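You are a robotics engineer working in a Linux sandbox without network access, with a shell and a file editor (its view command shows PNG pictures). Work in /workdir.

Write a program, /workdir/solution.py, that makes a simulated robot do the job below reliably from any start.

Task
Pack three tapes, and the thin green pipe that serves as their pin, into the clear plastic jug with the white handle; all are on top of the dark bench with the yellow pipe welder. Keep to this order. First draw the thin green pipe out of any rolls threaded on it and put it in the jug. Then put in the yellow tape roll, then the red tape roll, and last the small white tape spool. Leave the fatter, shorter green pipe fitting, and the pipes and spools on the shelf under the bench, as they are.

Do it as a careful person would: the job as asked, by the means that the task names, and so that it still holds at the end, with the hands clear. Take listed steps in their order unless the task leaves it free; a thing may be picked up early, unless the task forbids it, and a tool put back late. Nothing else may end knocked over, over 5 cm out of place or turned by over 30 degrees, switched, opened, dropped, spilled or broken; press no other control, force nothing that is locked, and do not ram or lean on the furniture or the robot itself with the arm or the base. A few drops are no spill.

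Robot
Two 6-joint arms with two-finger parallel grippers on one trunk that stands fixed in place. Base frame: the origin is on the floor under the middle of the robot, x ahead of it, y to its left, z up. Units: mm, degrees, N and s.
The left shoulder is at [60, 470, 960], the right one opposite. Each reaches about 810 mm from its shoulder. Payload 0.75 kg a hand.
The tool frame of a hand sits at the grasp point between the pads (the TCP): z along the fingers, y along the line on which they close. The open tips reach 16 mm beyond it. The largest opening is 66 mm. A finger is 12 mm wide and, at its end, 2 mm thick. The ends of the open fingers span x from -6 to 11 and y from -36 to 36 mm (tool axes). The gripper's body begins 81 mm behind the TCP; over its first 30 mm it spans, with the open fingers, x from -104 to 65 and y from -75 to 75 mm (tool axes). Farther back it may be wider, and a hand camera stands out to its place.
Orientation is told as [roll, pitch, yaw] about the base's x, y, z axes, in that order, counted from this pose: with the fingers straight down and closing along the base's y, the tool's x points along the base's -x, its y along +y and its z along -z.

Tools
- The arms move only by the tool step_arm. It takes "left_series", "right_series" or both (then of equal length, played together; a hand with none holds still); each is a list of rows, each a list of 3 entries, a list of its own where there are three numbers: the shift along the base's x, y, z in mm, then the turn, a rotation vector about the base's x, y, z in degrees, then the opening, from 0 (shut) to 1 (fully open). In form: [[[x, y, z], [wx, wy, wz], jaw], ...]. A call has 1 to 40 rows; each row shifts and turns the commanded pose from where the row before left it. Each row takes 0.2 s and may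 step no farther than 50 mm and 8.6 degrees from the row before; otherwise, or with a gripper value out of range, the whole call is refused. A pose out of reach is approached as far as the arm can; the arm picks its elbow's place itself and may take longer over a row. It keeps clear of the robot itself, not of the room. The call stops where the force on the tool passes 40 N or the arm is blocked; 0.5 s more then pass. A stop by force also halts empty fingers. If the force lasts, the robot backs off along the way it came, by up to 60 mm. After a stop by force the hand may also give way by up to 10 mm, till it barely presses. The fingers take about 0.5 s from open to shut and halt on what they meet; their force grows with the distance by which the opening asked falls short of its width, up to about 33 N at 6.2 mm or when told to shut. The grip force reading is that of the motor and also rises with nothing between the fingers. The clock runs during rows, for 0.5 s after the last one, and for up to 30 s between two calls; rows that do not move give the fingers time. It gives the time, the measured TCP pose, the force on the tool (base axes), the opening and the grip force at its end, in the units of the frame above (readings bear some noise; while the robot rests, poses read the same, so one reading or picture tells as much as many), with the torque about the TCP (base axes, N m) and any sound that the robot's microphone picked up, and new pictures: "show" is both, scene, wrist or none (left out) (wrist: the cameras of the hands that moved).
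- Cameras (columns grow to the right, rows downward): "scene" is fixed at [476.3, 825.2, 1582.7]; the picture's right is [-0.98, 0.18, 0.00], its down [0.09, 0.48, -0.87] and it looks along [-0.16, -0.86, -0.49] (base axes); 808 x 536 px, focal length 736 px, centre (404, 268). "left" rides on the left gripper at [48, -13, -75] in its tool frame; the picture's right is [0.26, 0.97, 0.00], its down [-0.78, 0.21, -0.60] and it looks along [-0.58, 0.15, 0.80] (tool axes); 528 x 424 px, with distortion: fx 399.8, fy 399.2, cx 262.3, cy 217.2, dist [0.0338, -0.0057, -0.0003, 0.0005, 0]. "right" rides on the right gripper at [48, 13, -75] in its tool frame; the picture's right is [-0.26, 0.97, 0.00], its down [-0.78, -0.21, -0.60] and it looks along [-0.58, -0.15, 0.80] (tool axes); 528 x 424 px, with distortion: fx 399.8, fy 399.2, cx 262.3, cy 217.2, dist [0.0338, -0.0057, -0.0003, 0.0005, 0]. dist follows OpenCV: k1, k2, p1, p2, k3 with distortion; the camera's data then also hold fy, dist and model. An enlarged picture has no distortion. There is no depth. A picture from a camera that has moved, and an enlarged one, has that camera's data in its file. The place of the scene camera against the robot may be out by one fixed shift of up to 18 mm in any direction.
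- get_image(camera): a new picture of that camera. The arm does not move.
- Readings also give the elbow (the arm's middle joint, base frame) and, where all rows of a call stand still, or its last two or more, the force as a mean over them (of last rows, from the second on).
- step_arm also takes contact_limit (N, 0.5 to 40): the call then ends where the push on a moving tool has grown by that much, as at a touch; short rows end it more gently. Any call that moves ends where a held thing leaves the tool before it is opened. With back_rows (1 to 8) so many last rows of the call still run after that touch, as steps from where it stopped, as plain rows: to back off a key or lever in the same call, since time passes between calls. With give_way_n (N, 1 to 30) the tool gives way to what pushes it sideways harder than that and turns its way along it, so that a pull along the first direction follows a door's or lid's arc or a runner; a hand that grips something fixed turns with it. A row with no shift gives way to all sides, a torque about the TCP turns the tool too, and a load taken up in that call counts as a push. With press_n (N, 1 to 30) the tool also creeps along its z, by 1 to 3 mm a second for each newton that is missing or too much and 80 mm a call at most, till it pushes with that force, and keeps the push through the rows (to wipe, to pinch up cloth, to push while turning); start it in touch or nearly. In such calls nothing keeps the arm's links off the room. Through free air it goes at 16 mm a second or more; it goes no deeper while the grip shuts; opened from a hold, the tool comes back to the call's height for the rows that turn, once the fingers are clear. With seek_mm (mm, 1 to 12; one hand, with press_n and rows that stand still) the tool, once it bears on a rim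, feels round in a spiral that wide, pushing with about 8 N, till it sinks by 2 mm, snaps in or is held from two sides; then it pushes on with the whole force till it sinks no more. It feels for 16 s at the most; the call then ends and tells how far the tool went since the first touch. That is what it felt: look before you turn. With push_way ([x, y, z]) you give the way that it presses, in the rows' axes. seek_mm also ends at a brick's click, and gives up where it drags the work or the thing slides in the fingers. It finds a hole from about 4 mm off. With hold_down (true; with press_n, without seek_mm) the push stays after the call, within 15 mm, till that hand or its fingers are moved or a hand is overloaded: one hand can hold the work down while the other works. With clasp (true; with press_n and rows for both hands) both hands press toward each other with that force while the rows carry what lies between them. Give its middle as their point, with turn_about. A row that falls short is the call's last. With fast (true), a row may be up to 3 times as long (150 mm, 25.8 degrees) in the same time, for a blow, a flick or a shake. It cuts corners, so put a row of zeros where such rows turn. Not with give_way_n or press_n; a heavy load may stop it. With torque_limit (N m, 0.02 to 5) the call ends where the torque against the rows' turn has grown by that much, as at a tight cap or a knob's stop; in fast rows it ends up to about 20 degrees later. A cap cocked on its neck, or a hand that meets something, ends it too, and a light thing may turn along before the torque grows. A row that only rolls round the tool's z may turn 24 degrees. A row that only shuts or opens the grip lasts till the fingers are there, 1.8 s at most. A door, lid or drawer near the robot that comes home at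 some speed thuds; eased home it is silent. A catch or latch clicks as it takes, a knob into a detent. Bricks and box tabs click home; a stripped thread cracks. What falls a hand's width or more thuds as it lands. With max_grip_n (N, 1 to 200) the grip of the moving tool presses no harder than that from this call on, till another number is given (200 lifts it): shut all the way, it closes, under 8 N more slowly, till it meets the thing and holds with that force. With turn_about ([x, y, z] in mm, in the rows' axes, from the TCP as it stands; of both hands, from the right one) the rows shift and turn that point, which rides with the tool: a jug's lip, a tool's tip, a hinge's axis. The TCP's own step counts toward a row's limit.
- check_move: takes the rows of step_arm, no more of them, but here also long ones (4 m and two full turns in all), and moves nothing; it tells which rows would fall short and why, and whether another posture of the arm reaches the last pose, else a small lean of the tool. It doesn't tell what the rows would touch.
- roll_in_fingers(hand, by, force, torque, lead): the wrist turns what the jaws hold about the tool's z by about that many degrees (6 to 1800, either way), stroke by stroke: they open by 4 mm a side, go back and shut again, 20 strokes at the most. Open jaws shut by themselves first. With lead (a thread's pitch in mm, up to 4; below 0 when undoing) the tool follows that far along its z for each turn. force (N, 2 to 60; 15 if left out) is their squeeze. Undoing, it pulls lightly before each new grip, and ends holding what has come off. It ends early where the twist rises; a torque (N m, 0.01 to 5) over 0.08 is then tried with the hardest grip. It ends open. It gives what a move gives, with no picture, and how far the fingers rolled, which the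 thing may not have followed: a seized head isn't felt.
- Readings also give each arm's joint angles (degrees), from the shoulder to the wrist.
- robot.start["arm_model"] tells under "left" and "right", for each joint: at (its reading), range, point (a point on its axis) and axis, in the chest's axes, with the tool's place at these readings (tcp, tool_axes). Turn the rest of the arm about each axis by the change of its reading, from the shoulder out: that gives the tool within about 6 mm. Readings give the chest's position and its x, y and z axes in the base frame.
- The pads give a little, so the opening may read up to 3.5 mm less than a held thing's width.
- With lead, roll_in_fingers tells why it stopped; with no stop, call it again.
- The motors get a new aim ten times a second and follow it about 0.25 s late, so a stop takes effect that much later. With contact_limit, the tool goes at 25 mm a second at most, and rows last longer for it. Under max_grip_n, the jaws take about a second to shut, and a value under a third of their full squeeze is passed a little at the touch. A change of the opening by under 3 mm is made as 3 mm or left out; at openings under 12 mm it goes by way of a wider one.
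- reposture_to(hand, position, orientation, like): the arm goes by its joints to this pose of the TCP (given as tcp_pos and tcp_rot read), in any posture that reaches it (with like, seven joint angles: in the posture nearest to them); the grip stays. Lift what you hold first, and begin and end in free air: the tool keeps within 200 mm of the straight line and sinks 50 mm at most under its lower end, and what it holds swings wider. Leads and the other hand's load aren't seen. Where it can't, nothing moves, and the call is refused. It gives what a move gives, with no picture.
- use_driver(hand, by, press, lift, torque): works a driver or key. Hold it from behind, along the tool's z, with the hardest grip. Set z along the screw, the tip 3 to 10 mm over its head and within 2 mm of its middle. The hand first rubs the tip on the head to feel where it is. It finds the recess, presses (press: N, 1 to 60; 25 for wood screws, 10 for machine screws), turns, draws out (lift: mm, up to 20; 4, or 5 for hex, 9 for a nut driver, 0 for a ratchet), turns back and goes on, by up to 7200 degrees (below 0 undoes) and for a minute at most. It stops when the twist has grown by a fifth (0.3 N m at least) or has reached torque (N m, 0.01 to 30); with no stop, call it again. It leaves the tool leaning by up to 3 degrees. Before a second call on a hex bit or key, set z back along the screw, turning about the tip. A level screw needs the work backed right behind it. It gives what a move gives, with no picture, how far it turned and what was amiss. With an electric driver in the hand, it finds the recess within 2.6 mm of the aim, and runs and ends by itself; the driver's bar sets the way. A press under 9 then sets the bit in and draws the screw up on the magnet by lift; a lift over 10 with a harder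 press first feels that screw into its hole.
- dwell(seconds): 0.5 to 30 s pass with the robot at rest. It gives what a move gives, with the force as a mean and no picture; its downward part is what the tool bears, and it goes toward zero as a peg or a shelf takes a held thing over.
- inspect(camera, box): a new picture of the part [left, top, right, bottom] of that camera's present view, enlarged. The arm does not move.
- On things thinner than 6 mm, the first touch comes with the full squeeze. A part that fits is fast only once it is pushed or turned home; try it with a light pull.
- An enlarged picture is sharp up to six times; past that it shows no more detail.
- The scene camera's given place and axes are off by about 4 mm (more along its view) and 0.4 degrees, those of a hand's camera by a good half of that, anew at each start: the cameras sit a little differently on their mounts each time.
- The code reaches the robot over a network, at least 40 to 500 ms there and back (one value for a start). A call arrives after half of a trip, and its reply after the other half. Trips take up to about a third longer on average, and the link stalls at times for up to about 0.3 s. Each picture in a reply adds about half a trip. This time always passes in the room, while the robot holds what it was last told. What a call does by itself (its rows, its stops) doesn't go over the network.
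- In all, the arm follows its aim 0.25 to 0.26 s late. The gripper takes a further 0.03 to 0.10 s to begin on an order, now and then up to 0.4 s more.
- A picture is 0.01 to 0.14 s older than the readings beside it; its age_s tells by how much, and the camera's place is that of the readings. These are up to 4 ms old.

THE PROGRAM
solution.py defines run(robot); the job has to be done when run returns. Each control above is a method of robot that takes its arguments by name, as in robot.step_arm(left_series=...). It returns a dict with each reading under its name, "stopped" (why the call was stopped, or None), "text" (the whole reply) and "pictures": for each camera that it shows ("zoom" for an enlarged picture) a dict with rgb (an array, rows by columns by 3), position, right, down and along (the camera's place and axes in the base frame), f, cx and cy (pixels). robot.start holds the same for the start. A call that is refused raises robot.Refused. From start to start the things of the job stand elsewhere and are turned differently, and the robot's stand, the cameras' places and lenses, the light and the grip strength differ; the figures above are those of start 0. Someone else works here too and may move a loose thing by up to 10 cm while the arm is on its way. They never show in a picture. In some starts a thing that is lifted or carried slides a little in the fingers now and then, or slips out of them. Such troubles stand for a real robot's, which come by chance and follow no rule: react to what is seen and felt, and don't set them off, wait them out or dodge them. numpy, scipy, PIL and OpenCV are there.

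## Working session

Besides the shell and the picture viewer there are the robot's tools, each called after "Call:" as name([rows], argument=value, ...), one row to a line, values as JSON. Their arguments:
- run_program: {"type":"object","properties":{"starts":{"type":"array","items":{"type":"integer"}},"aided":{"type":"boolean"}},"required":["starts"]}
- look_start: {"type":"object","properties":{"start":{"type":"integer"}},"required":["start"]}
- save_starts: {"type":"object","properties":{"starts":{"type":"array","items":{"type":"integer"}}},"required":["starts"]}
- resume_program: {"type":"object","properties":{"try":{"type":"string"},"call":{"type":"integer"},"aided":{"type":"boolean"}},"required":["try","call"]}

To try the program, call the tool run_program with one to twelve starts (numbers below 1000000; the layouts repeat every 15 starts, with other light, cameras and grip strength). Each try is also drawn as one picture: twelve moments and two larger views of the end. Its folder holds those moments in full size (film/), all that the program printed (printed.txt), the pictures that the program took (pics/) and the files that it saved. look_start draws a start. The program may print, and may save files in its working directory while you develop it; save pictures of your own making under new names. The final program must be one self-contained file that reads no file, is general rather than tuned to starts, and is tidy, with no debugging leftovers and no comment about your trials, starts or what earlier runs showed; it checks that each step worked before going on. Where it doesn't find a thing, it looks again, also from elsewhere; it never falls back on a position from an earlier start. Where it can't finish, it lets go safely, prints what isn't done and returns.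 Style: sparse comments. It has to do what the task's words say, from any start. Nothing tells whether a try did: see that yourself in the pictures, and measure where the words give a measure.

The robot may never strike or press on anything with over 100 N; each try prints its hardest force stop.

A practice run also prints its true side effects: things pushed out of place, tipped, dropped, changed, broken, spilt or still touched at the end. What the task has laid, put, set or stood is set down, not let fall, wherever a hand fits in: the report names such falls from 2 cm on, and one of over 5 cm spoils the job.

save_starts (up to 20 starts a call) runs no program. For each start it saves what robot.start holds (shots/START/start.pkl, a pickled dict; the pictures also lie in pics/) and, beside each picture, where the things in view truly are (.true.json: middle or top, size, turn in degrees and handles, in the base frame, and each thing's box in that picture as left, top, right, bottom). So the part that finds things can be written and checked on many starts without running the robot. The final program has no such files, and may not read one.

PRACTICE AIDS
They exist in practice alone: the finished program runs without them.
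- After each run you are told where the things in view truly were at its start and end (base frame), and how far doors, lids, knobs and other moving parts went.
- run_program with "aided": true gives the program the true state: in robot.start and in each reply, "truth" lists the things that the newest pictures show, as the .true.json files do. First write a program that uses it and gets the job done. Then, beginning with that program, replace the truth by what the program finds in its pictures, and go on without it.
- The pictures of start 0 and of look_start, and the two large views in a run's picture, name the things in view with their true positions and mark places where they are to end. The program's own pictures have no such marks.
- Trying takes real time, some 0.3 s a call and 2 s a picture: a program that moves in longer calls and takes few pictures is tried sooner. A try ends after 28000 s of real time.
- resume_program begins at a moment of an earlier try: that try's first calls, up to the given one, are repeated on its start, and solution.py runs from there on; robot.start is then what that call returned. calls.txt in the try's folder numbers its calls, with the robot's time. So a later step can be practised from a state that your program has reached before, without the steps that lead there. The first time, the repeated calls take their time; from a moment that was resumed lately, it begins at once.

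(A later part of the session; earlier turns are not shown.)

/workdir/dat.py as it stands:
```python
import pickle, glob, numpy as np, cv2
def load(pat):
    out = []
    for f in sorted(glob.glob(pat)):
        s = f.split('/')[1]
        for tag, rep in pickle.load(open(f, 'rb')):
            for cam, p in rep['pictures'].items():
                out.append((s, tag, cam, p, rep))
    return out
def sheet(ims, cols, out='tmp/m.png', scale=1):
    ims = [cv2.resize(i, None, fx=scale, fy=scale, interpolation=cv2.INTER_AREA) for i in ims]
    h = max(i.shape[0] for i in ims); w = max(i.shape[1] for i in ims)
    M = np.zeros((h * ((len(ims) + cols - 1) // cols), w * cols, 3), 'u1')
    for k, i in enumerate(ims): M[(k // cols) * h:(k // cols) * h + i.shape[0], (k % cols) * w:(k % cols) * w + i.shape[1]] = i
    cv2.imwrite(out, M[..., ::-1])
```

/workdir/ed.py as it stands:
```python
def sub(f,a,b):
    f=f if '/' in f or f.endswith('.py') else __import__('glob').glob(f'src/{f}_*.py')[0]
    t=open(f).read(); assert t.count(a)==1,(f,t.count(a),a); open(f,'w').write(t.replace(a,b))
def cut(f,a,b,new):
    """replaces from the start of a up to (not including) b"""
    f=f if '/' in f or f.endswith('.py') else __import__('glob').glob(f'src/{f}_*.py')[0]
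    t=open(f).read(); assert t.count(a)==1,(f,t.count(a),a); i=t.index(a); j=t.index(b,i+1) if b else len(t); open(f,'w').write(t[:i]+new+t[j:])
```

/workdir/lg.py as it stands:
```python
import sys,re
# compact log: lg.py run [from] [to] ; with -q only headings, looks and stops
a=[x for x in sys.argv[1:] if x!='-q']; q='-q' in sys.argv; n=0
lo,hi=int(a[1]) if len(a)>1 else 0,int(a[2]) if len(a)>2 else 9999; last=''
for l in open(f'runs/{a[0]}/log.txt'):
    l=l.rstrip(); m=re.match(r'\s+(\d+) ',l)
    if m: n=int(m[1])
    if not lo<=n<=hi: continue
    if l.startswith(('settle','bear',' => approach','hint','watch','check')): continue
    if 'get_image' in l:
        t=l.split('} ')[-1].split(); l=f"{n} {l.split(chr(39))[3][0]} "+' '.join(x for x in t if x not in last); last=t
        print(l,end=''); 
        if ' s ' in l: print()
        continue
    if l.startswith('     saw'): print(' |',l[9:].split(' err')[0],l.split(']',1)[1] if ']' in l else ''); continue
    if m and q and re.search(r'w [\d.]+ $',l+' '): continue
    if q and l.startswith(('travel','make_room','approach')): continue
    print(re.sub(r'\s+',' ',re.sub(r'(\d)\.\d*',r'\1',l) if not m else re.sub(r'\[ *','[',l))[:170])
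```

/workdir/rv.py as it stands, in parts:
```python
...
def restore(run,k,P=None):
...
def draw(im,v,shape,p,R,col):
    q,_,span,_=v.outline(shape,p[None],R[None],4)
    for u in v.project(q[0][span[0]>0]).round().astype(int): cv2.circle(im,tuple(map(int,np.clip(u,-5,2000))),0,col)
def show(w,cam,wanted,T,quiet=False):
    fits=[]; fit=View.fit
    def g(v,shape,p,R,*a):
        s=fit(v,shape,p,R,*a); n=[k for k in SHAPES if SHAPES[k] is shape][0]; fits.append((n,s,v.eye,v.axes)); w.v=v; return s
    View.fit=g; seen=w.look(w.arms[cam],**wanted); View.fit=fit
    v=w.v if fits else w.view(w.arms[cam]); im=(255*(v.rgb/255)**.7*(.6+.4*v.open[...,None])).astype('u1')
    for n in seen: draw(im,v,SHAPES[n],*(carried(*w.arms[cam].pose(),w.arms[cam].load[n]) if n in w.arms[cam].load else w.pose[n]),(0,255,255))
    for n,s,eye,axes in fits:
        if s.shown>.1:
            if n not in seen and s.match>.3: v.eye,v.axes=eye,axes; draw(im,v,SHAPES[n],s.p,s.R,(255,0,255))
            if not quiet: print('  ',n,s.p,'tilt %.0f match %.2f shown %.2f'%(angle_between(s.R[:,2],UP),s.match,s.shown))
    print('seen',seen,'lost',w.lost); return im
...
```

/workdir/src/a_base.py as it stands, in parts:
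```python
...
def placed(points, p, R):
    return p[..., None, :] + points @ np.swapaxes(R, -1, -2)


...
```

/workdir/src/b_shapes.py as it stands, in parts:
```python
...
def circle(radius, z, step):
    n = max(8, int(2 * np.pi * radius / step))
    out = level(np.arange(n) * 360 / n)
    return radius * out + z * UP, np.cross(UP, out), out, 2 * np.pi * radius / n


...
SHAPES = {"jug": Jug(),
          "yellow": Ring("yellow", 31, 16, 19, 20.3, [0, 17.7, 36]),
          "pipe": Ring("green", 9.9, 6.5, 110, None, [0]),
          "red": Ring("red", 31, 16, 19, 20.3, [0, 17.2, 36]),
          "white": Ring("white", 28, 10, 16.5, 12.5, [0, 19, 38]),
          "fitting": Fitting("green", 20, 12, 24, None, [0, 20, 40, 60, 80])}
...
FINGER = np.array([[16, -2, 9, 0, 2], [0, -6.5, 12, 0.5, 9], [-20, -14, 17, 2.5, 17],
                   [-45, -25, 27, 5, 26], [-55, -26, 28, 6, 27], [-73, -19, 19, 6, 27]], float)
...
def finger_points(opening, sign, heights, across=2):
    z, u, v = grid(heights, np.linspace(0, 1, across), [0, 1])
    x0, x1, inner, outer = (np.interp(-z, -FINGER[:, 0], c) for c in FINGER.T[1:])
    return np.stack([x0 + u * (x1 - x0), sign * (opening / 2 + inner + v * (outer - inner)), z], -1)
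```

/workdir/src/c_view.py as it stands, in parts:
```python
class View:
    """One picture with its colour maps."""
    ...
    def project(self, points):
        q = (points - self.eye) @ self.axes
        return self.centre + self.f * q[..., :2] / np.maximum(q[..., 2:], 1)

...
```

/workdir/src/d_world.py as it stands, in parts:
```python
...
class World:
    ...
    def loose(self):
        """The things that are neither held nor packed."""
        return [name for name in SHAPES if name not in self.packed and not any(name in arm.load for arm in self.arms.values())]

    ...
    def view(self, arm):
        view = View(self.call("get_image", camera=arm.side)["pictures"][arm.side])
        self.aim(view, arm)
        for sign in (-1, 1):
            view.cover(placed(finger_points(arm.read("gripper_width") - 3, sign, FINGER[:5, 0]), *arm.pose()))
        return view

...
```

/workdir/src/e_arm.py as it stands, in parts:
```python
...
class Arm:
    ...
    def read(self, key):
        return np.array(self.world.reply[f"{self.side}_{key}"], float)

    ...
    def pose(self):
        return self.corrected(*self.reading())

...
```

```bash
cd /workdir && cat rp.py | head -40; python3 rv.py 014_start32 3 6 7 13 14 23 | cut -c1-150
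```

```text
# replays recorded runs through the World
import sys,time,rec
from rec import *
for _f in sorted(glob.glob('/workdir/src/[a-f]_*.py')): exec(compile(open(_f).read(), _f, 'exec'))
np.set_printoptions(precision=1,suppress=True,linewidth=200)
class Fake:
    def __init__(s,start): s.start=start
    def get_image(s,camera): return {**s.rep,'pictures':{camera:s.pic}}
def err(w,n,T):
    p,R=w.pose[n]; e=p-T[n][0]; return f"{n[0]}({e[0]:.0f},{e[1]:.0f},{e[2]:.0f}|{angle_between(R[:,2]*np.sign(R[2,2]),UP):.0f}/{T[n][2]:.0f})"+('' if n in w.resting else '*')
if __name__=='__main__':
  for run in sys.argv[1:]:
    P=pictures(run); f=Fake(P[0][3]); w=World(f); print('==',run)
    for k,cam,pic,rep,loads,_ in P:
        f.rep,f.pic=rep,pic; T=rec.truth(rep); t=time.time()
        if 'fitting' in T: T['fitting']=(T['fitting'][0]+26*UP,*T['fitting'][1:])
        if cam=='scene':
            if k==0: print('scene',{n:(p-T[n][0]).round() if n in T else p for n,p in w.hints(SHAPES).items()},round(time.time()-t,1))
            continue
        for s,l in loads.items(): w.arms[s].load=l
        seen=w.look(w.arms[cam],w.lost)
        print(k,cam[0],' '.join(err(w,n,T) if n in T else n+str(w.pose[n][0]) for n in seen),'lost',''.join(n[0] for n in w.lost),'b%.0f'%w.bench,'%.1fs'%(time.time()-t))
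3 right {'yellow': (array([ 432.5, -142. ,  917.5]), 230), 'fitting': (array([ 432.5, -142. ,  917.5]), 230), 'pipe': (array([ 432.5, -142. ,  917.5])
   yellow [ 443.3 -160.4  894.8] tilt 2 match 0.61 shown 1.00
   yellow [ 443.1 -160.6  895. ] tilt 2 match 0.60 shown 1.00
   yellow [ 443.3 -160.4  894.7] tilt 2 match 0.61 shown 1.00
   pipe [ 453.2 -149.3  943.2] tilt 1 match 0.28 shown 0.96
   pipe [ 450.4 -152.3  915. ] tilt 1 match 0.44 shown 0.78
   pipe [ 449.2 -153.6  899.8] tilt 1 match 0.53 shown 0.79
   pipe [ 473.1 -134.9  924.3] tilt 86 match 0.32 shown 1.00
   pipe [ 432.6 -166.1  921. ] tilt 84 match 0.31 shown 1.00
   pipe [ 468.9 -137.7  929.6] tilt 86 match 0.33 shown 1.00
   pipe [ 454.5 -149.1  915.1] tilt 25 match 0.64 shown 0.78
   pipe [ 480.  -128.1  915.8] tilt 49 match 0.42 shown 1.00
   pipe [ 453.5 -149.2  914.4] tilt 25 match 0.46 shown 0.75
   red [ 442.6 -161.7  878.6] tilt 0 match 0.69 shown 0.37
   fitting [ 490.2 -317.1  930.3] tilt 2 match 0.60 shown 0.51
   fitting [ 488.4 -316.9  932.2] tilt 2 match 0.53 shown 0.50
   fitting [ 494.5 -317.5  925.6] tilt 2 match 0.58 shown 0.51
seen ['yellow', 'pipe', 'red'] lost {'white', 'fitting', 'jug'}
6 left {'jug': (array([446.7,  42.6, 948.4]), 230), 'fitting': (array([446.7,  42.6, 948.4]), 230)}
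   yellow [ 450.5 -122.3  937.8] tilt 2 match 0.66 shown 0.67
   pipe [ 433.2 -137.5  921.7] tilt 5 match 0.45 shown 0.84
   pipe [ 435.2 -144.9  919.5] tilt 2 match 0.55 shown 0.94
   pipe [ 437.9 -147.3  967. ] tilt 2 match 0.51 shown 1.00
   pipe [ 436.7 -147.9  917.8] tilt 2 match 0.56 shown 0.94
   pipe [ 445.  -162.8  935.7] tilt 84 match 0.85 shown 0.99
   pipe [ 446.6 -166.2  933.1] tilt 84 match 0.82 shown 0.99
   pipe [ 447.7 -168.4  931.5] tilt 84 match 0.81 shown 1.00
   red [ 440.5 -154.2  882.5] tilt 0 match 0.29 shown 0.64
   jug [448.6  34.9 930.7] tilt 2 match 0.73 shown 1.00
   jug [455.5  44.3 929.5] tilt 2 match 0.45 shown 1.00
   jug [437.7  21.9 924.9] tilt 1 match 0.37 shown 1.00
   jug [315.7 145.1 930.2] tilt 2 match 0.34 shown 0.70
   jug [413.6  -8.5 927.8] tilt 1 match 0.40 shown 0.89
   jug [460.7  62.1 933.9] tilt 4 match 0.36 shown 1.00
   jug [309.  135.8 933.7] tilt 2 match 0.44 shown 0.69
   jug [420.    8.7 927. ] tilt 5 match 0.35 shown 1.00
   jug [428.7   4.7 928.3] tilt 5 match 0.31 shown 1.00
   jug [438.7  19.8 930.5] tilt 2 match 0.34 shown 1.00
   jug [441.9  29.9 932.4] tilt 2 match 0.44 shown 1.00
   jug [456.5  43.3 928.7] tilt 2 match 0.45 shown 1.00
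   jug [456.6  51.9 931.7] tilt 4 match 0.38 shown 1.00
   jug [460.4  63.4 927.3] tilt 3 match 0.33 shown 1.00
   white [ 438.5 -153.9  861. ] tilt 0 match 0.25 shown 0.68
   fitting [ 441.8 -178.2  904.2] tilt 0 match 0.61 shown 0.41
   fitting [ 439.8 -173.   940.6] tilt 1 match 0.57 shown 0.46
   fitting [ 437.9 -170.6  910.2] tilt 1 match 0.64 shown 0.36
seen ['yellow', 'pipe', 'jug'] lost {'white', 'red', 'yellow', 'fitting'}
7 right {'yellow': (array([ 441.8, -154.3,  897.1]), 230), 'fitting': (array([ 441.8, -154.3,  897.1]), 230)}
   jug [435.9  24.4 937.1] tilt 3 match 0.43 shown 0.25
   pipe [ 432.7 -167.6  918.8] tilt 83 match 0.02 shown 1.00
   pipe [ 454.2 -142.4  937. ] tilt 1 match 0.35 shown 1.00
   pipe [ 449.3 -146.5  900.7] tilt 1 match 0.44 shown 1.00
   pipe [ 452.5 -143.9  910.8] tilt 1 match 0.37 shown 1.00
   pipe [ 468.5 -131.4  923.5] tilt 89 match 0.34 shown 1.00
   pipe [ 437.9 -155.5  917.8] tilt 85 match 0.33 shown 1.00
   pipe [ 470.8 -129.7  927.3] tilt 86 match 0.33 shown 1.00
   pipe [ 454.5 -142.2  915.4] tilt 25 match 0.65 shown 1.00
   pipe [ 453.5 -143.   913.8] tilt 22 match 0.63 shown 1.00
   pipe [ 484.1 -119.   914.3] tilt 50 match 0.58 shown 1.00
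   yellow [ 441.7 -154.3  897.5] tilt 2 match 0.69 shown 0.88
   red [ 442.3 -154.3  879.1] tilt 0 match 0.70 shown 0.37
   white [ 437.4 -156.5  865.8] tilt 1 match 0.71 shown 0.35
   fitting [ 449.1 -307.5  968.5] tilt 1 match 0.54 shown 0.42
   fitting [ 463.6 -308.9  952.4] tilt 1 match 0.49 shown 0.42
   fitting [ 476.5 -310.1  939.8] tilt 1 match 0.43 shown 0.45
seen ['pipe', 'yellow', 'red', 'white'] lost {'fitting'}
13 right {}
   jug [461.6  29.8 928.6] tilt 2 match 0.56 shown 0.33
   yellow [ 439.2 -150.   900.9] tilt 3 match 0.66 shown 0.87
   pipe [ 447.7 -146.8  923.9] tilt 23 match 0.80 shown 0.67
   pipe [ 439.7 -149.   962.3] tilt 1 match 0.48 shown 0.76
   pipe [ 436.7 -151.3  913.4] tilt 1 match 0.45 shown 1.00
   pipe [ 440.1 -148.9  961.9] tilt 1 match 0.49 shown 0.75
   pipe [ 468.2 -138.1  938.2] tilt 85 match 0.48 shown 0.77
   pipe [ 469.3 -137.6  936.5] tilt 86 match 0.46 shown 0.77
   pipe [ 417.  -159.   931.3] tilt 81 match 0.38 shown 0.83
   pipe [ 452.7 -144.2  910. ] tilt 28 match 0.52 shown 1.00
   pipe [ 471.  -139.2  909.2] tilt 67 match 0.57 shown 1.00
   pipe [ 447.5 -146.3  923.6] tilt 23 match 0.66 shown 1.00
   red [ 438.4 -152.2  883.6] tilt 1 match 0.29 shown 0.89
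   white [ 438.  -152.1  862.4] tilt 1 match 0.19 shown 0.83
seen ['jug', 'yellow', 'pipe'] lost {'white', 'red', 'yellow', 'fitting'}
14 left {'pipe': (array([ 455.4, -142. ,  915.4]), 135)}
   pipe [ 426.2 -153.7  914.5] tilt 3 match 0.87 shown 0.29
   pipe [ 489.1 -323.8  893.9] tilt 2 match 0.28 shown 0.81
   pipe [ 488.7 -322.8  894.2] tilt 2 match 0.27 shown 0.81
   pipe [ 478.1 -244.4  909.3] tilt 0 match 0.22 shown 0.73
   pipe [ 468.3 -269.8  887.6] tilt 90 match 0.32 shown 0.71
   pipe [ 461.4 -251.5  888. ] tilt 90 match 0.29 shown 0.59
   pipe [ 469.8 -271.8  870.7] tilt 90 match 0.26 shown 0.56
   pipe [ 482.7 -252.   899.6] tilt 45 match 0.41 shown 0.86
   pipe [ 483.9 -310.6  896.8] tilt 31 match 0.27 shown 0.81
   pipe [ 445.3 -189.9  928. ] tilt 51 match 0.56 shown 0.71
seen ['pipe'] lost {'red', 'white', 'yellow', 'fitting'}
23 right {'pipe': (array([ 451.7, -144. ,  918.2]), 230), 'fitting': (array([ 451.7, -144. ,  918.2]), 230)}
   jug [438.9  19.5 940.1] tilt 5 match 0.61 shown 0.20
   yellow [ 437.7 -151.   899.4] tilt 1 match 0.74 shown 0.88
   pipe [ 449.4 -140.7  916.5] tilt 21 match 0.76 shown 0.62
   red [ 439.5 -151.3  882. ] tilt 0 match 0.72 shown 0.37
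   white [ 434.4 -153.8  869.7] tilt 1 match 0.71 shown 0.33
   fitting [ 485.1 -309.4  933. ] tilt 1 match 0.68 shown 0.69
   fitting [ 485.1 -309.4  933.1] tilt 1 match 0.67 shown 0.70
   fitting [ 484.8 -309.4  933.5] tilt 1 match 0.67 shown 0.70
seen ['yellow', 'pipe', 'red', 'white', 'fitting'] lost set()
```

View /workdir/tmp/m.png

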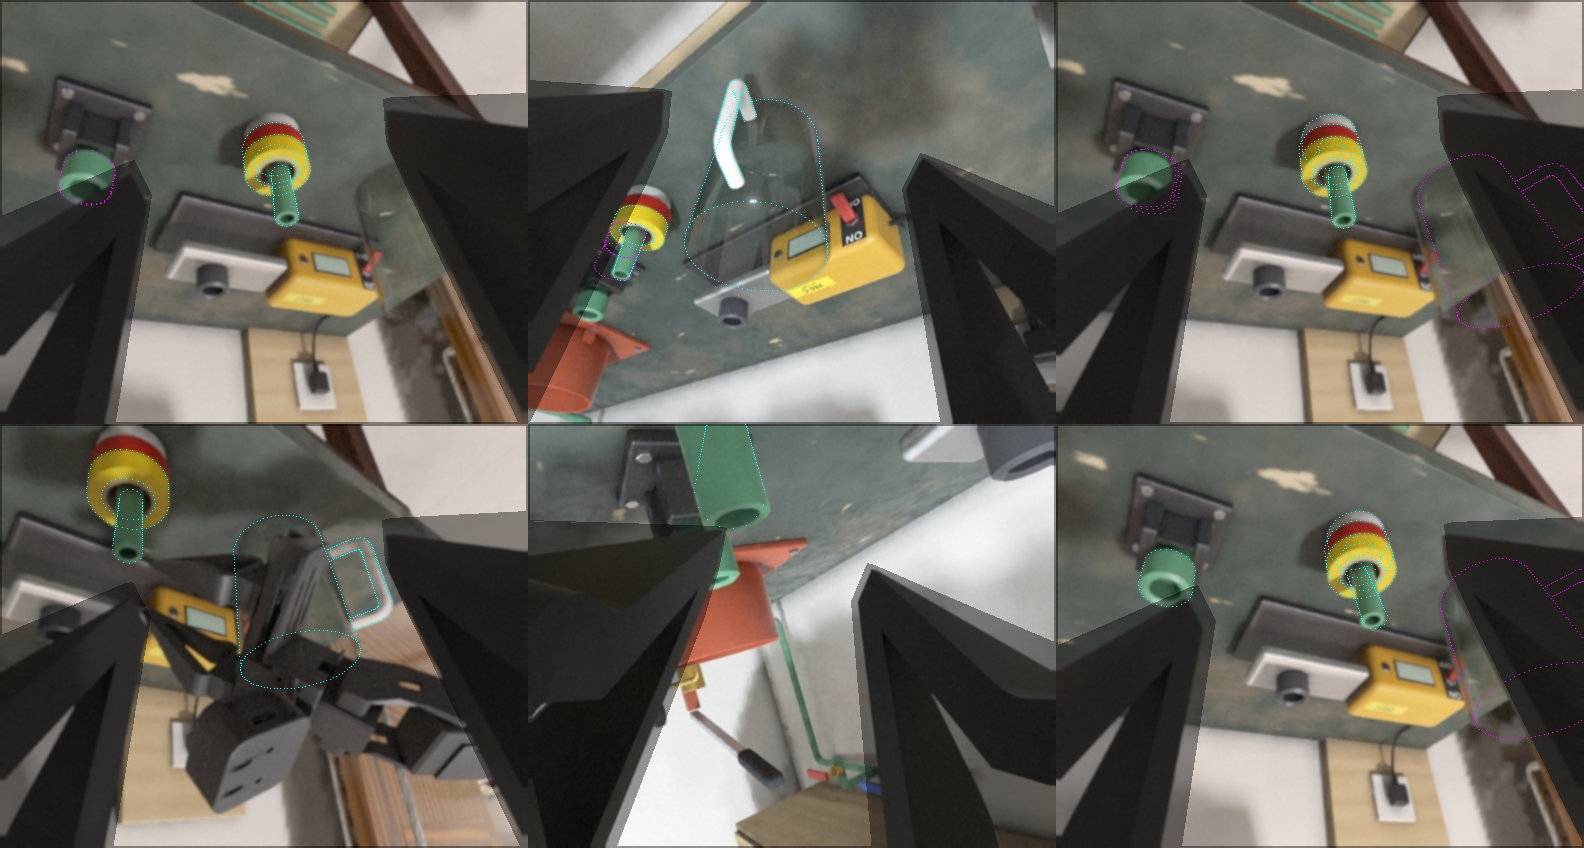

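```bash
cd /workdir && python3 lg.py 014_start31 0 26 -q | cut -c1-200; Q= python3 rv.py 014_start31 10 24 014_start33 17 28 014_start38 10 014_start39 13 | grep -v "^   \(pipe\|fitting\|yellow\|red\|white\)" | cut -c1-150 | awk '/^   jug/{c++; if(c>3)next} !/^   jug/{c=0} {print}'
```

```text
find yellow
1 s P388,-140,915/0 J382,140,935/0 T390,-140,904/0 T390,-140,885/0 W388,-140,868/0
 => hint [ 380 -136 915]
3 r  | y385,-129,910/2* p388,-123,914/0 r386,-128,891/0* w385,-127,873/0* lost fj b860 
pack pipe
find jug
4 s 
 => hint [361 130 941]
6 l  | y385,-129,906/0 j367,125,935/0 lost f b861 
arrangement
 => arrangement (right [0 0 0])
draw_pipe right left
10 r  | j451,272,928/4* y385,-130,907/0 p384,-129,916/0 r386,-129,888/0 w385,-128,869/0 lost fj b861 
SETBACK in check the jug one has been moved
SETBACK in travel the jug one has been moved
SETBACK in approach the jug one has been moved
SETBACK in draw_pipe the jug one has been moved
recover True
find jug
14 l  | j495,145,939/3* lost fj b861 
16 l  | j369,125,936/0 lost f b861 
find pipe
19 r  | y384,-130,907/0 p384,-128,915/0 r385,-129,887/0 w384,-128,869/0 lost f b861 
find yellow
20 r  | y384,-130,907/0 p384,-128,915/0 r385,-129,887/0 w384,-129,869/0 lost f b861 
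arrangement
 => arrangement (right [0 0 0])
draw_pipe right left
24 r  | y384,-130,907/0 p384,-128,915/0 r385,-129,887/0 w384,-129,869/0 lost fj b861 
SETBACK in check the jug one has been moved
SETBACK in travel the jug one has been moved
SETBACK in approach the jug one has been moved
SETBACK in draw_pipe the jug one has been moved
recover True
withdraw left
find jug
10 right {}
   jug [370.5 171.5 912.1] tilt 7 match 0.41 shown 0.62
   jug [443.4 290.8 920. ] tilt 6 match 0.44 shown 0.40
   jug [425.1 283.8 930.8] tilt 3 match 0.32 shown 0.38
seen ['jug', 'yellow', 'pipe', 'red', 'white'] lost {'fitting', 'jug'}
24 right {}
   jug [374.3 157.6 931.9] tilt 2 match 0.49 shown 0.72
   jug [481.1 321.6 934. ] tilt 3 match 0.34 shown 0.83
   jug [455.4 324.3 936.1] tilt 7 match 0.35 shown 0.91
seen ['yellow', 'pipe', 'red', 'white'] lost {'fitting', 'jug'}
17 right {}
   jug [407.2  53.1 936.6] tilt 1 match 0.14 shown 0.62
   jug [496.7  82.2 936.6] tilt 6 match 0.31 shown 1.00
   jug [516.4 132.7 923.2] tilt 4 match 0.33 shown 1.00
seen ['yellow', 'pipe', 'red', 'white'] lost {'fitting', 'jug'}
28 right {}
   jug [412.3  53.7 935.1] tilt 1 match 0.14 shown 0.63
   jug [484.1  73.8 932.6] tilt 2 match 0.25 shown 1.00
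   jug [505.1 119.7 930.1] tilt 2 match 0.29 shown 1.00
seen ['yellow', 'pipe', 'red', 'white'] lost {'fitting', 'jug'}
10 right {}
   jug [366.3  35.  947. ] tilt 4 match 0.12 shown 0.88
   jug [456.7  63.5 939.2] tilt 2 match 0.18 shown 1.00
   jug [453.3 -34.4 938.3] tilt 1 match 0.19 shown 0.97
seen ['yellow', 'pipe', 'red', 'white'] lost {'fitting', 'jug'}
13 right {}
   jug [398.2  66.6 937.1] tilt 3 match 0.29 shown 0.61
   jug [365.8 243.  947.1] tilt 3 match 0.09 shown 0.24
   jug [362.1 258.  944.1] tilt 2 match 0.13 shown 0.34
seen ['yellow', 'pipe', 'red', 'white'] lost {'jug'}
```

View /workdir/tmp/m.png

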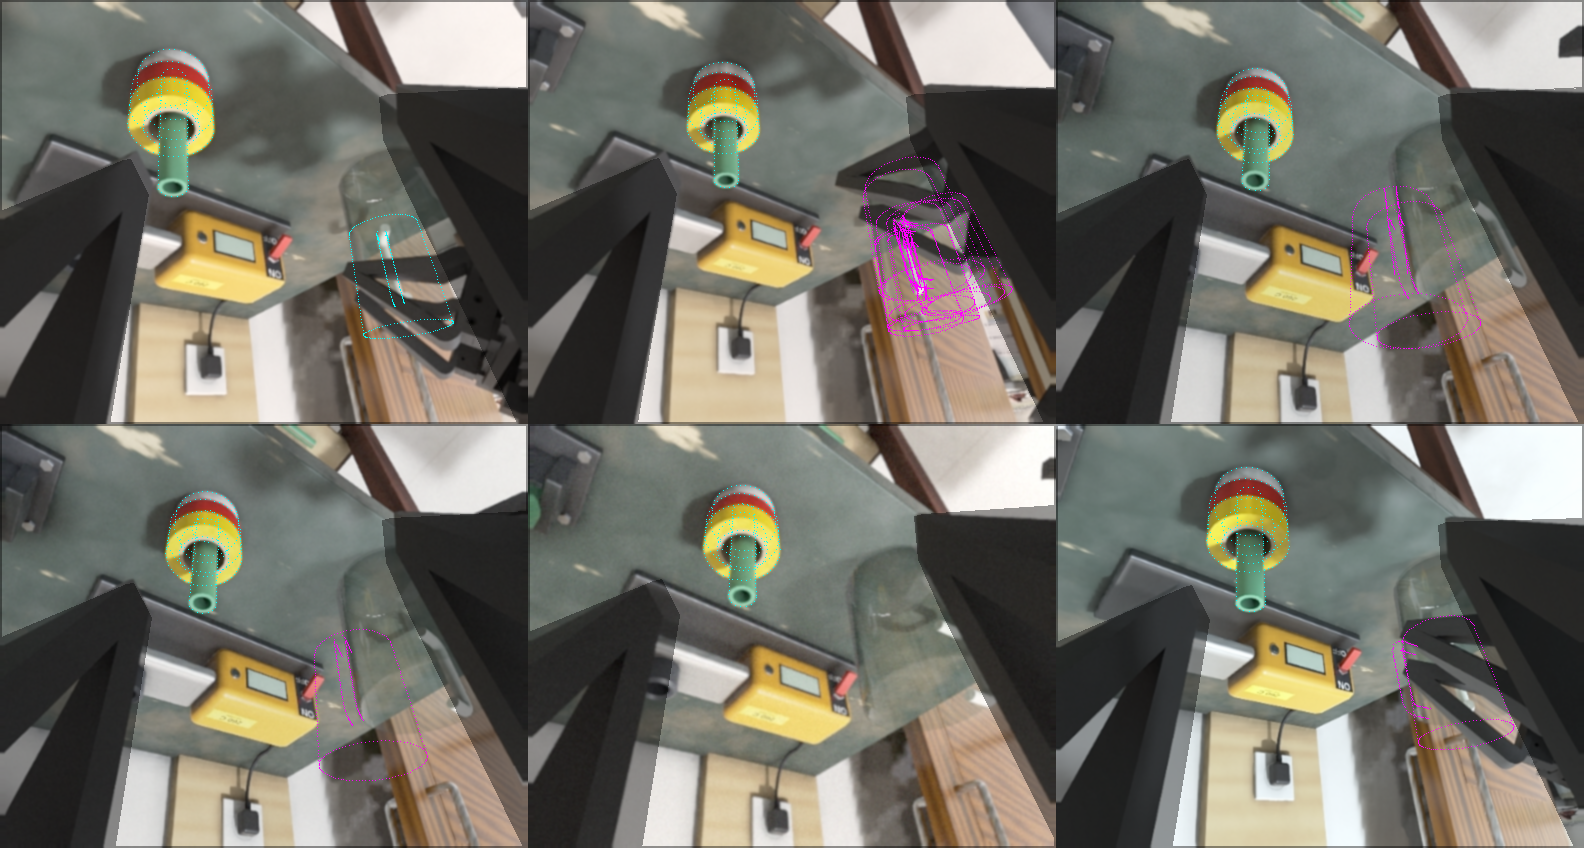

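```bash
cd /workdir && python3 - <<'P'
from ed import *
sub('rv.py',"""    View.fit=g; seen=""","""    v0=w.view(w.arms[cam]); pred={n:w.pose[n] for n in w.pose if n in w.loose()}; eye0=v0.eye,v0.axes
    View.fit=g; seen=""")
sub('rv.py',"""    for n in seen: draw(""","""    for n in pred if os.environ.get('PRED') else (): draw(im,v0,SHAPES[n],*pred[n],(0,255,0))
    for n in seen: draw(""")
sub('rv.py',"if n not in seen and s.match>.3:","if n not in seen and s.match>.3 and not os.environ.get('PRED'):")
P
PRED=1 Q=1 python3 rv.py 014_start31 6 10 24 014_start33 17 014_start38 10 014_start39 13 | cut -c1-150;  python3 lg.py 014_start31 36 130 -q | cut -c1-200 | grep -v "SETBACK in \(pick\|draw\|travel\)"
```

```text
6 left {'jug': (array([361.1, 130.3, 941.8]), 230), 'fitting': (array([361.1, 130.3, 941.8]), 230)}
seen ['yellow', 'jug'] lost {'fitting'}
10 right {}
seen ['jug', 'yellow', 'pipe', 'red', 'white'] lost {'jug', 'fitting'}
24 right {}
seen ['yellow', 'pipe', 'red', 'white'] lost {'jug', 'fitting'}
17 right {}
seen ['yellow', 'pipe', 'red', 'white'] lost {'jug', 'fitting'}
10 right {}
seen ['yellow', 'pipe', 'red', 'white'] lost {'jug', 'fitting'}
13 right {}
seen ['yellow', 'pipe', 'red', 'white'] lost {'jug'}
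39 r P388,-140,915/0 J382,140,935/0 T390,-140,904/0 T390,-140,885/0 W388,-140,868/0 | y384,-131,906/0 p384,-128,914/0 r385,-130,887/0 w383,-129,869/0 lost  b860 
43 r  | y384,-131,906/0 p384,-128,914/0 r385,-130,886/0 w383,-130,869/0 lost  b860 
44 l  | p386,-133,914/0 lost  b861 
SETBACK in approach the yellow one is not where it was seen
recover True
withdraw left
find jug
50 l  | j365,126,936/0 lost y b861 
find pipe
53 r  | p386,-133,915/0 f434,-294,931/3* y386,-135,906/0 lost rw b861 
find yellow
55 r  | y386,-135,907/0 p386,-133,914/0 r387,-135,887/0 w386,-134,869/0 lost  b861 
arrangement
 => arrangement (right [0 0 0])
draw_pipe right left
60 r  | j364,129,936/0 y386,-136,905/0 p386,-134,914/0 r386,-136,887/0 w386,-135,869/0 lost  b861 
62 r  | j364,130,936/0 y386,-135,905/0 p386,-134,914/0 r386,-136,887/0 w385,-135,869/0 lost  b861 
65 r  | j364,130,936/0 y386,-136,905/0 p386,-134,914/0 r386,-136,887/0 w385,-135,869/0 lost  b861 
66 l  | y387,-136,905/0 p386,-135,915/0 lost  b861 
69 l  | y387,-136,905/0 p386,-135,915/0 lost  b861 
pick right pipe pull_choices (arm)
76 r P389,-140,915/0 | j365,130,936/0 lost  b861 
SETBACK in approach the pipe one is not where it was seen
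recover True
withdraw right
withdraw left
find jug
85 l P388,-140,915/0 | j365,130,935/0 lost p b861 
find pipe
88 r  | y387,-136,905/0 r387,-136,887/0 w385,-136,869/0 p386,-135,915/0 lost  b861 
find yellow
90 r  | y387,-136,905/0 p385,-135,915/0 r387,-136,887/0 w385,-136,869/0 f434,-295,932/3* lost  b861 
arrangement
 => arrangement (right [0 0 0])
draw_pipe right left
94 r  | y386,-136,905/0 p385,-135,915/0 r387,-136,887/0 w385,-136,869/0 lost  b861 
97 r  | y386,-136,905/0 p385,-135,915/0 r387,-136,887/0 w385,-136,869/0 lost  b861 
98 l  | p385,-135,915/0 f433,-295,934/5* lost  b861 
SETBACK in approach the yellow one is not where it was seen
recover True
withdraw left
find jug
103 l  | j365,129,936/0 p385,-136,915/0 y387,-136,905/0 lost  b861 
find pipe
107 r  | j371,138,932/0* y386,-137,905/0 p385,-136,915/0 r386,-137,887/0 w385,-137,869/0 f432,-296,934/3* lost j b861 
find yellow
109 r  | y386,-137,905/0 p385,-136,915/0 r386,-137,886/0 w385,-137,869/0 f432,-296,934/3* lost j b861 
arrangement
SETBACK in arrangement there is no place where both hands reach the pipe
recover True
find jug
112 l  | j364,129,935/0 lost  b861 
find pipe
113 r  | y386,-137,905/0 p385,-136,915/0 r387,-137,886/0 w385,-137,869/0 f432,-296,934/3* lost  b861 
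find yellow
115 r  | y386,-137,905/0 p385,-136,915/0 r386,-137,886/0 w385,-137,869/0 f432,-296,934/3* lost  b861 
arrangement
 => arrangement (right [0 0 0])
draw_pipe right left
120 r  | y386,-137,905/0 p385,-136,915/0 r386,-137,886/0 w385,-137,869/0 lost  b861 
122 r  | y386,-137,905/0 p385,-136,915/0 r386,-137,886/0 w385,-137,869/0 lost  b861 
126 r  | y386,-137,905/0 r386,-137,886/0 w385,-137,869/0 lost  b861 
127 l  | p385,-136,915/0 f432,-296,934/4* lost  b861 
SETBACK in approach the yellow one is not where it was seen
recover True
withdraw left
find jug
```

View /workdir/tmp/m.png

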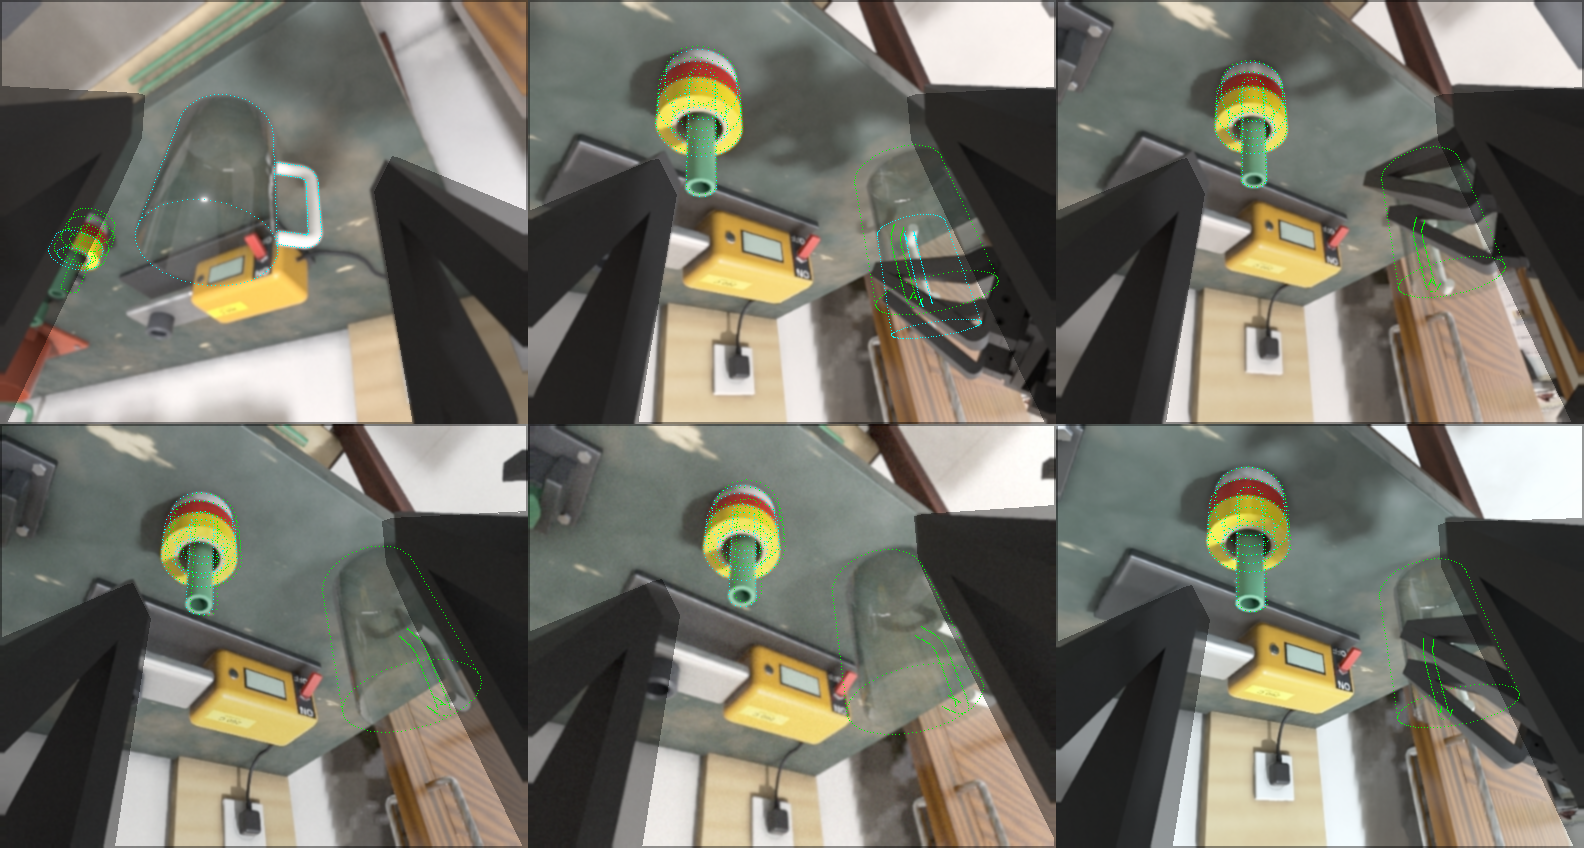

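```bash
cd /workdir && PRED=1 python3 rv.py 014_start31 6 44 66 76 98 127 | grep -v "^   \(fitting\|jug\|red\|white\)" | cut -c1-150 | awk '/^   /{c++; if(c>3)next} !/^   /{c=0} {print}'
```

```text
6 left {'jug': (array([361.1, 130.3, 941.8]), 230), 'fitting': (array([361.1, 130.3, 941.8]), 230)}
   yellow [ 375.1 -121.5  922.6] tilt 2 match 0.78 shown 0.23
seen ['yellow', 'jug'] lost {'fitting'}
44 left {'yellow': (array([ 384.4, -131. ,  906.6]), 135)}
   pipe [ 388.  -144.7  917.7] tilt 0 match 0.61 shown 0.39
seen ['pipe'] lost set()
66 left {'yellow': (array([ 386.3, -135.9,  907. ]), 135)}
   yellow [ 390.9 -137.6  905. ] tilt 0 match 0.92 shown 0.36
   pipe [ 391.6 -138.5  916.1] tilt 0 match 0.78 shown 0.55
seen ['yellow', 'pipe'] lost set()
76 right {'pipe': (array([ 386.1, -135.8,  915.8]), 135)}
   pipe [ 382.6 -140.2  914.7] tilt 1 match 0.65 shown 0.21
   pipe [ 363.1 -105.4  931. ] tilt 50 match 0.53 shown 0.52
   pipe [328.8 -49.4 884.9] tilt 72 match 0.28 shown 0.24
seen ['jug'] lost set()
98 left {'yellow': (array([ 387.1, -136.3,  905.6]), 135)}
   pipe [ 389.7 -139.9  913.9] tilt 0 match 0.69 shown 0.42
seen ['pipe', 'fitting'] lost set()
127 left {'yellow': (array([ 386.7, -137.3,  905.3]), 135)}
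   pipe [ 388.  -138.4  914.2] tilt 0 match 0.71 shown 0.41
seen ['pipe', 'fitting'] lost set()
```

View /workdir/tmp/m.png

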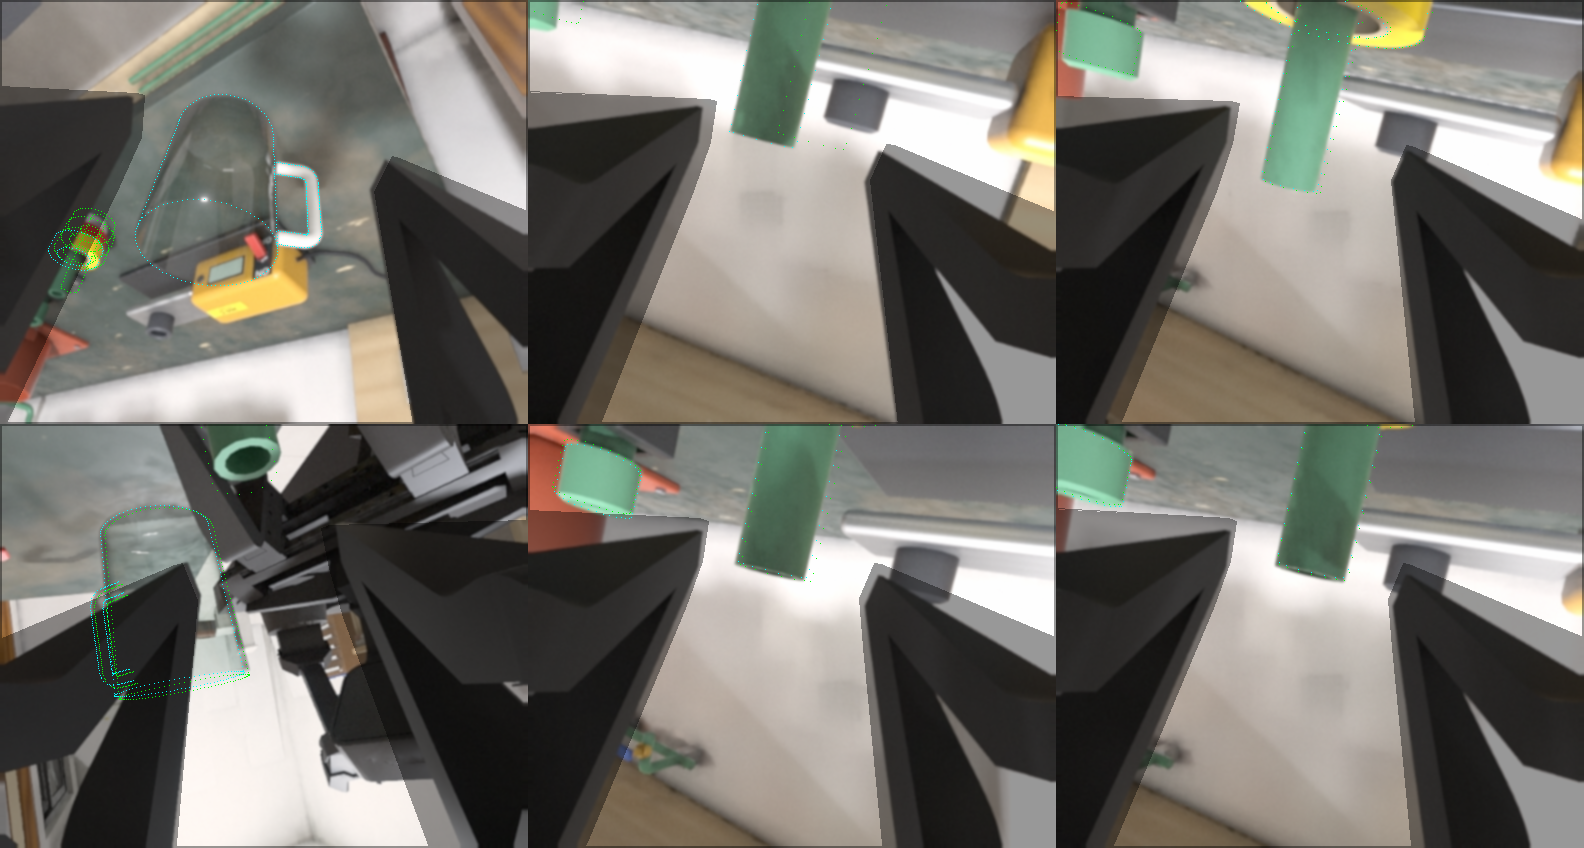

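```bash
cd /workdir && cat > tmp/fm.py <<'P'
import sys; sys.path.insert(0,'/workdir')
from rv import *
ims=[]
for run,k in (('014_start31',6),('014_start31',44),('014_start33',17),('014_start38',10)):
    w,cam,wanted,T=restore('runs/'+run,k); arm=w.arms[cam]; v=w.view(arm)
    im=(255*(v.rgb/255)**.55).astype('u1').copy()
    for sign in (-1,1):
        P=placed(finger_points(arm.read("gripper_width"), sign, FINGER[:5, 0]), *arm.pose()).reshape(5,2,2,3)
        for u in range(2):
            for vv in range(2):
                uv=v.project(P[:,u,vv]).round().astype(np.int32)
                cv2.polylines(im,[uv],False,[(255,0,0),(255,255,0),(0,255,0),(0,128,255)][2*u+vv],1)
                for x in uv: cv2.circle(im,tuple(map(int,x)),3,(255,255,255))
    ims.append(im)
sheet(ims,2)
P
python3 tmp/fm.py
```

```text
(no output)
```

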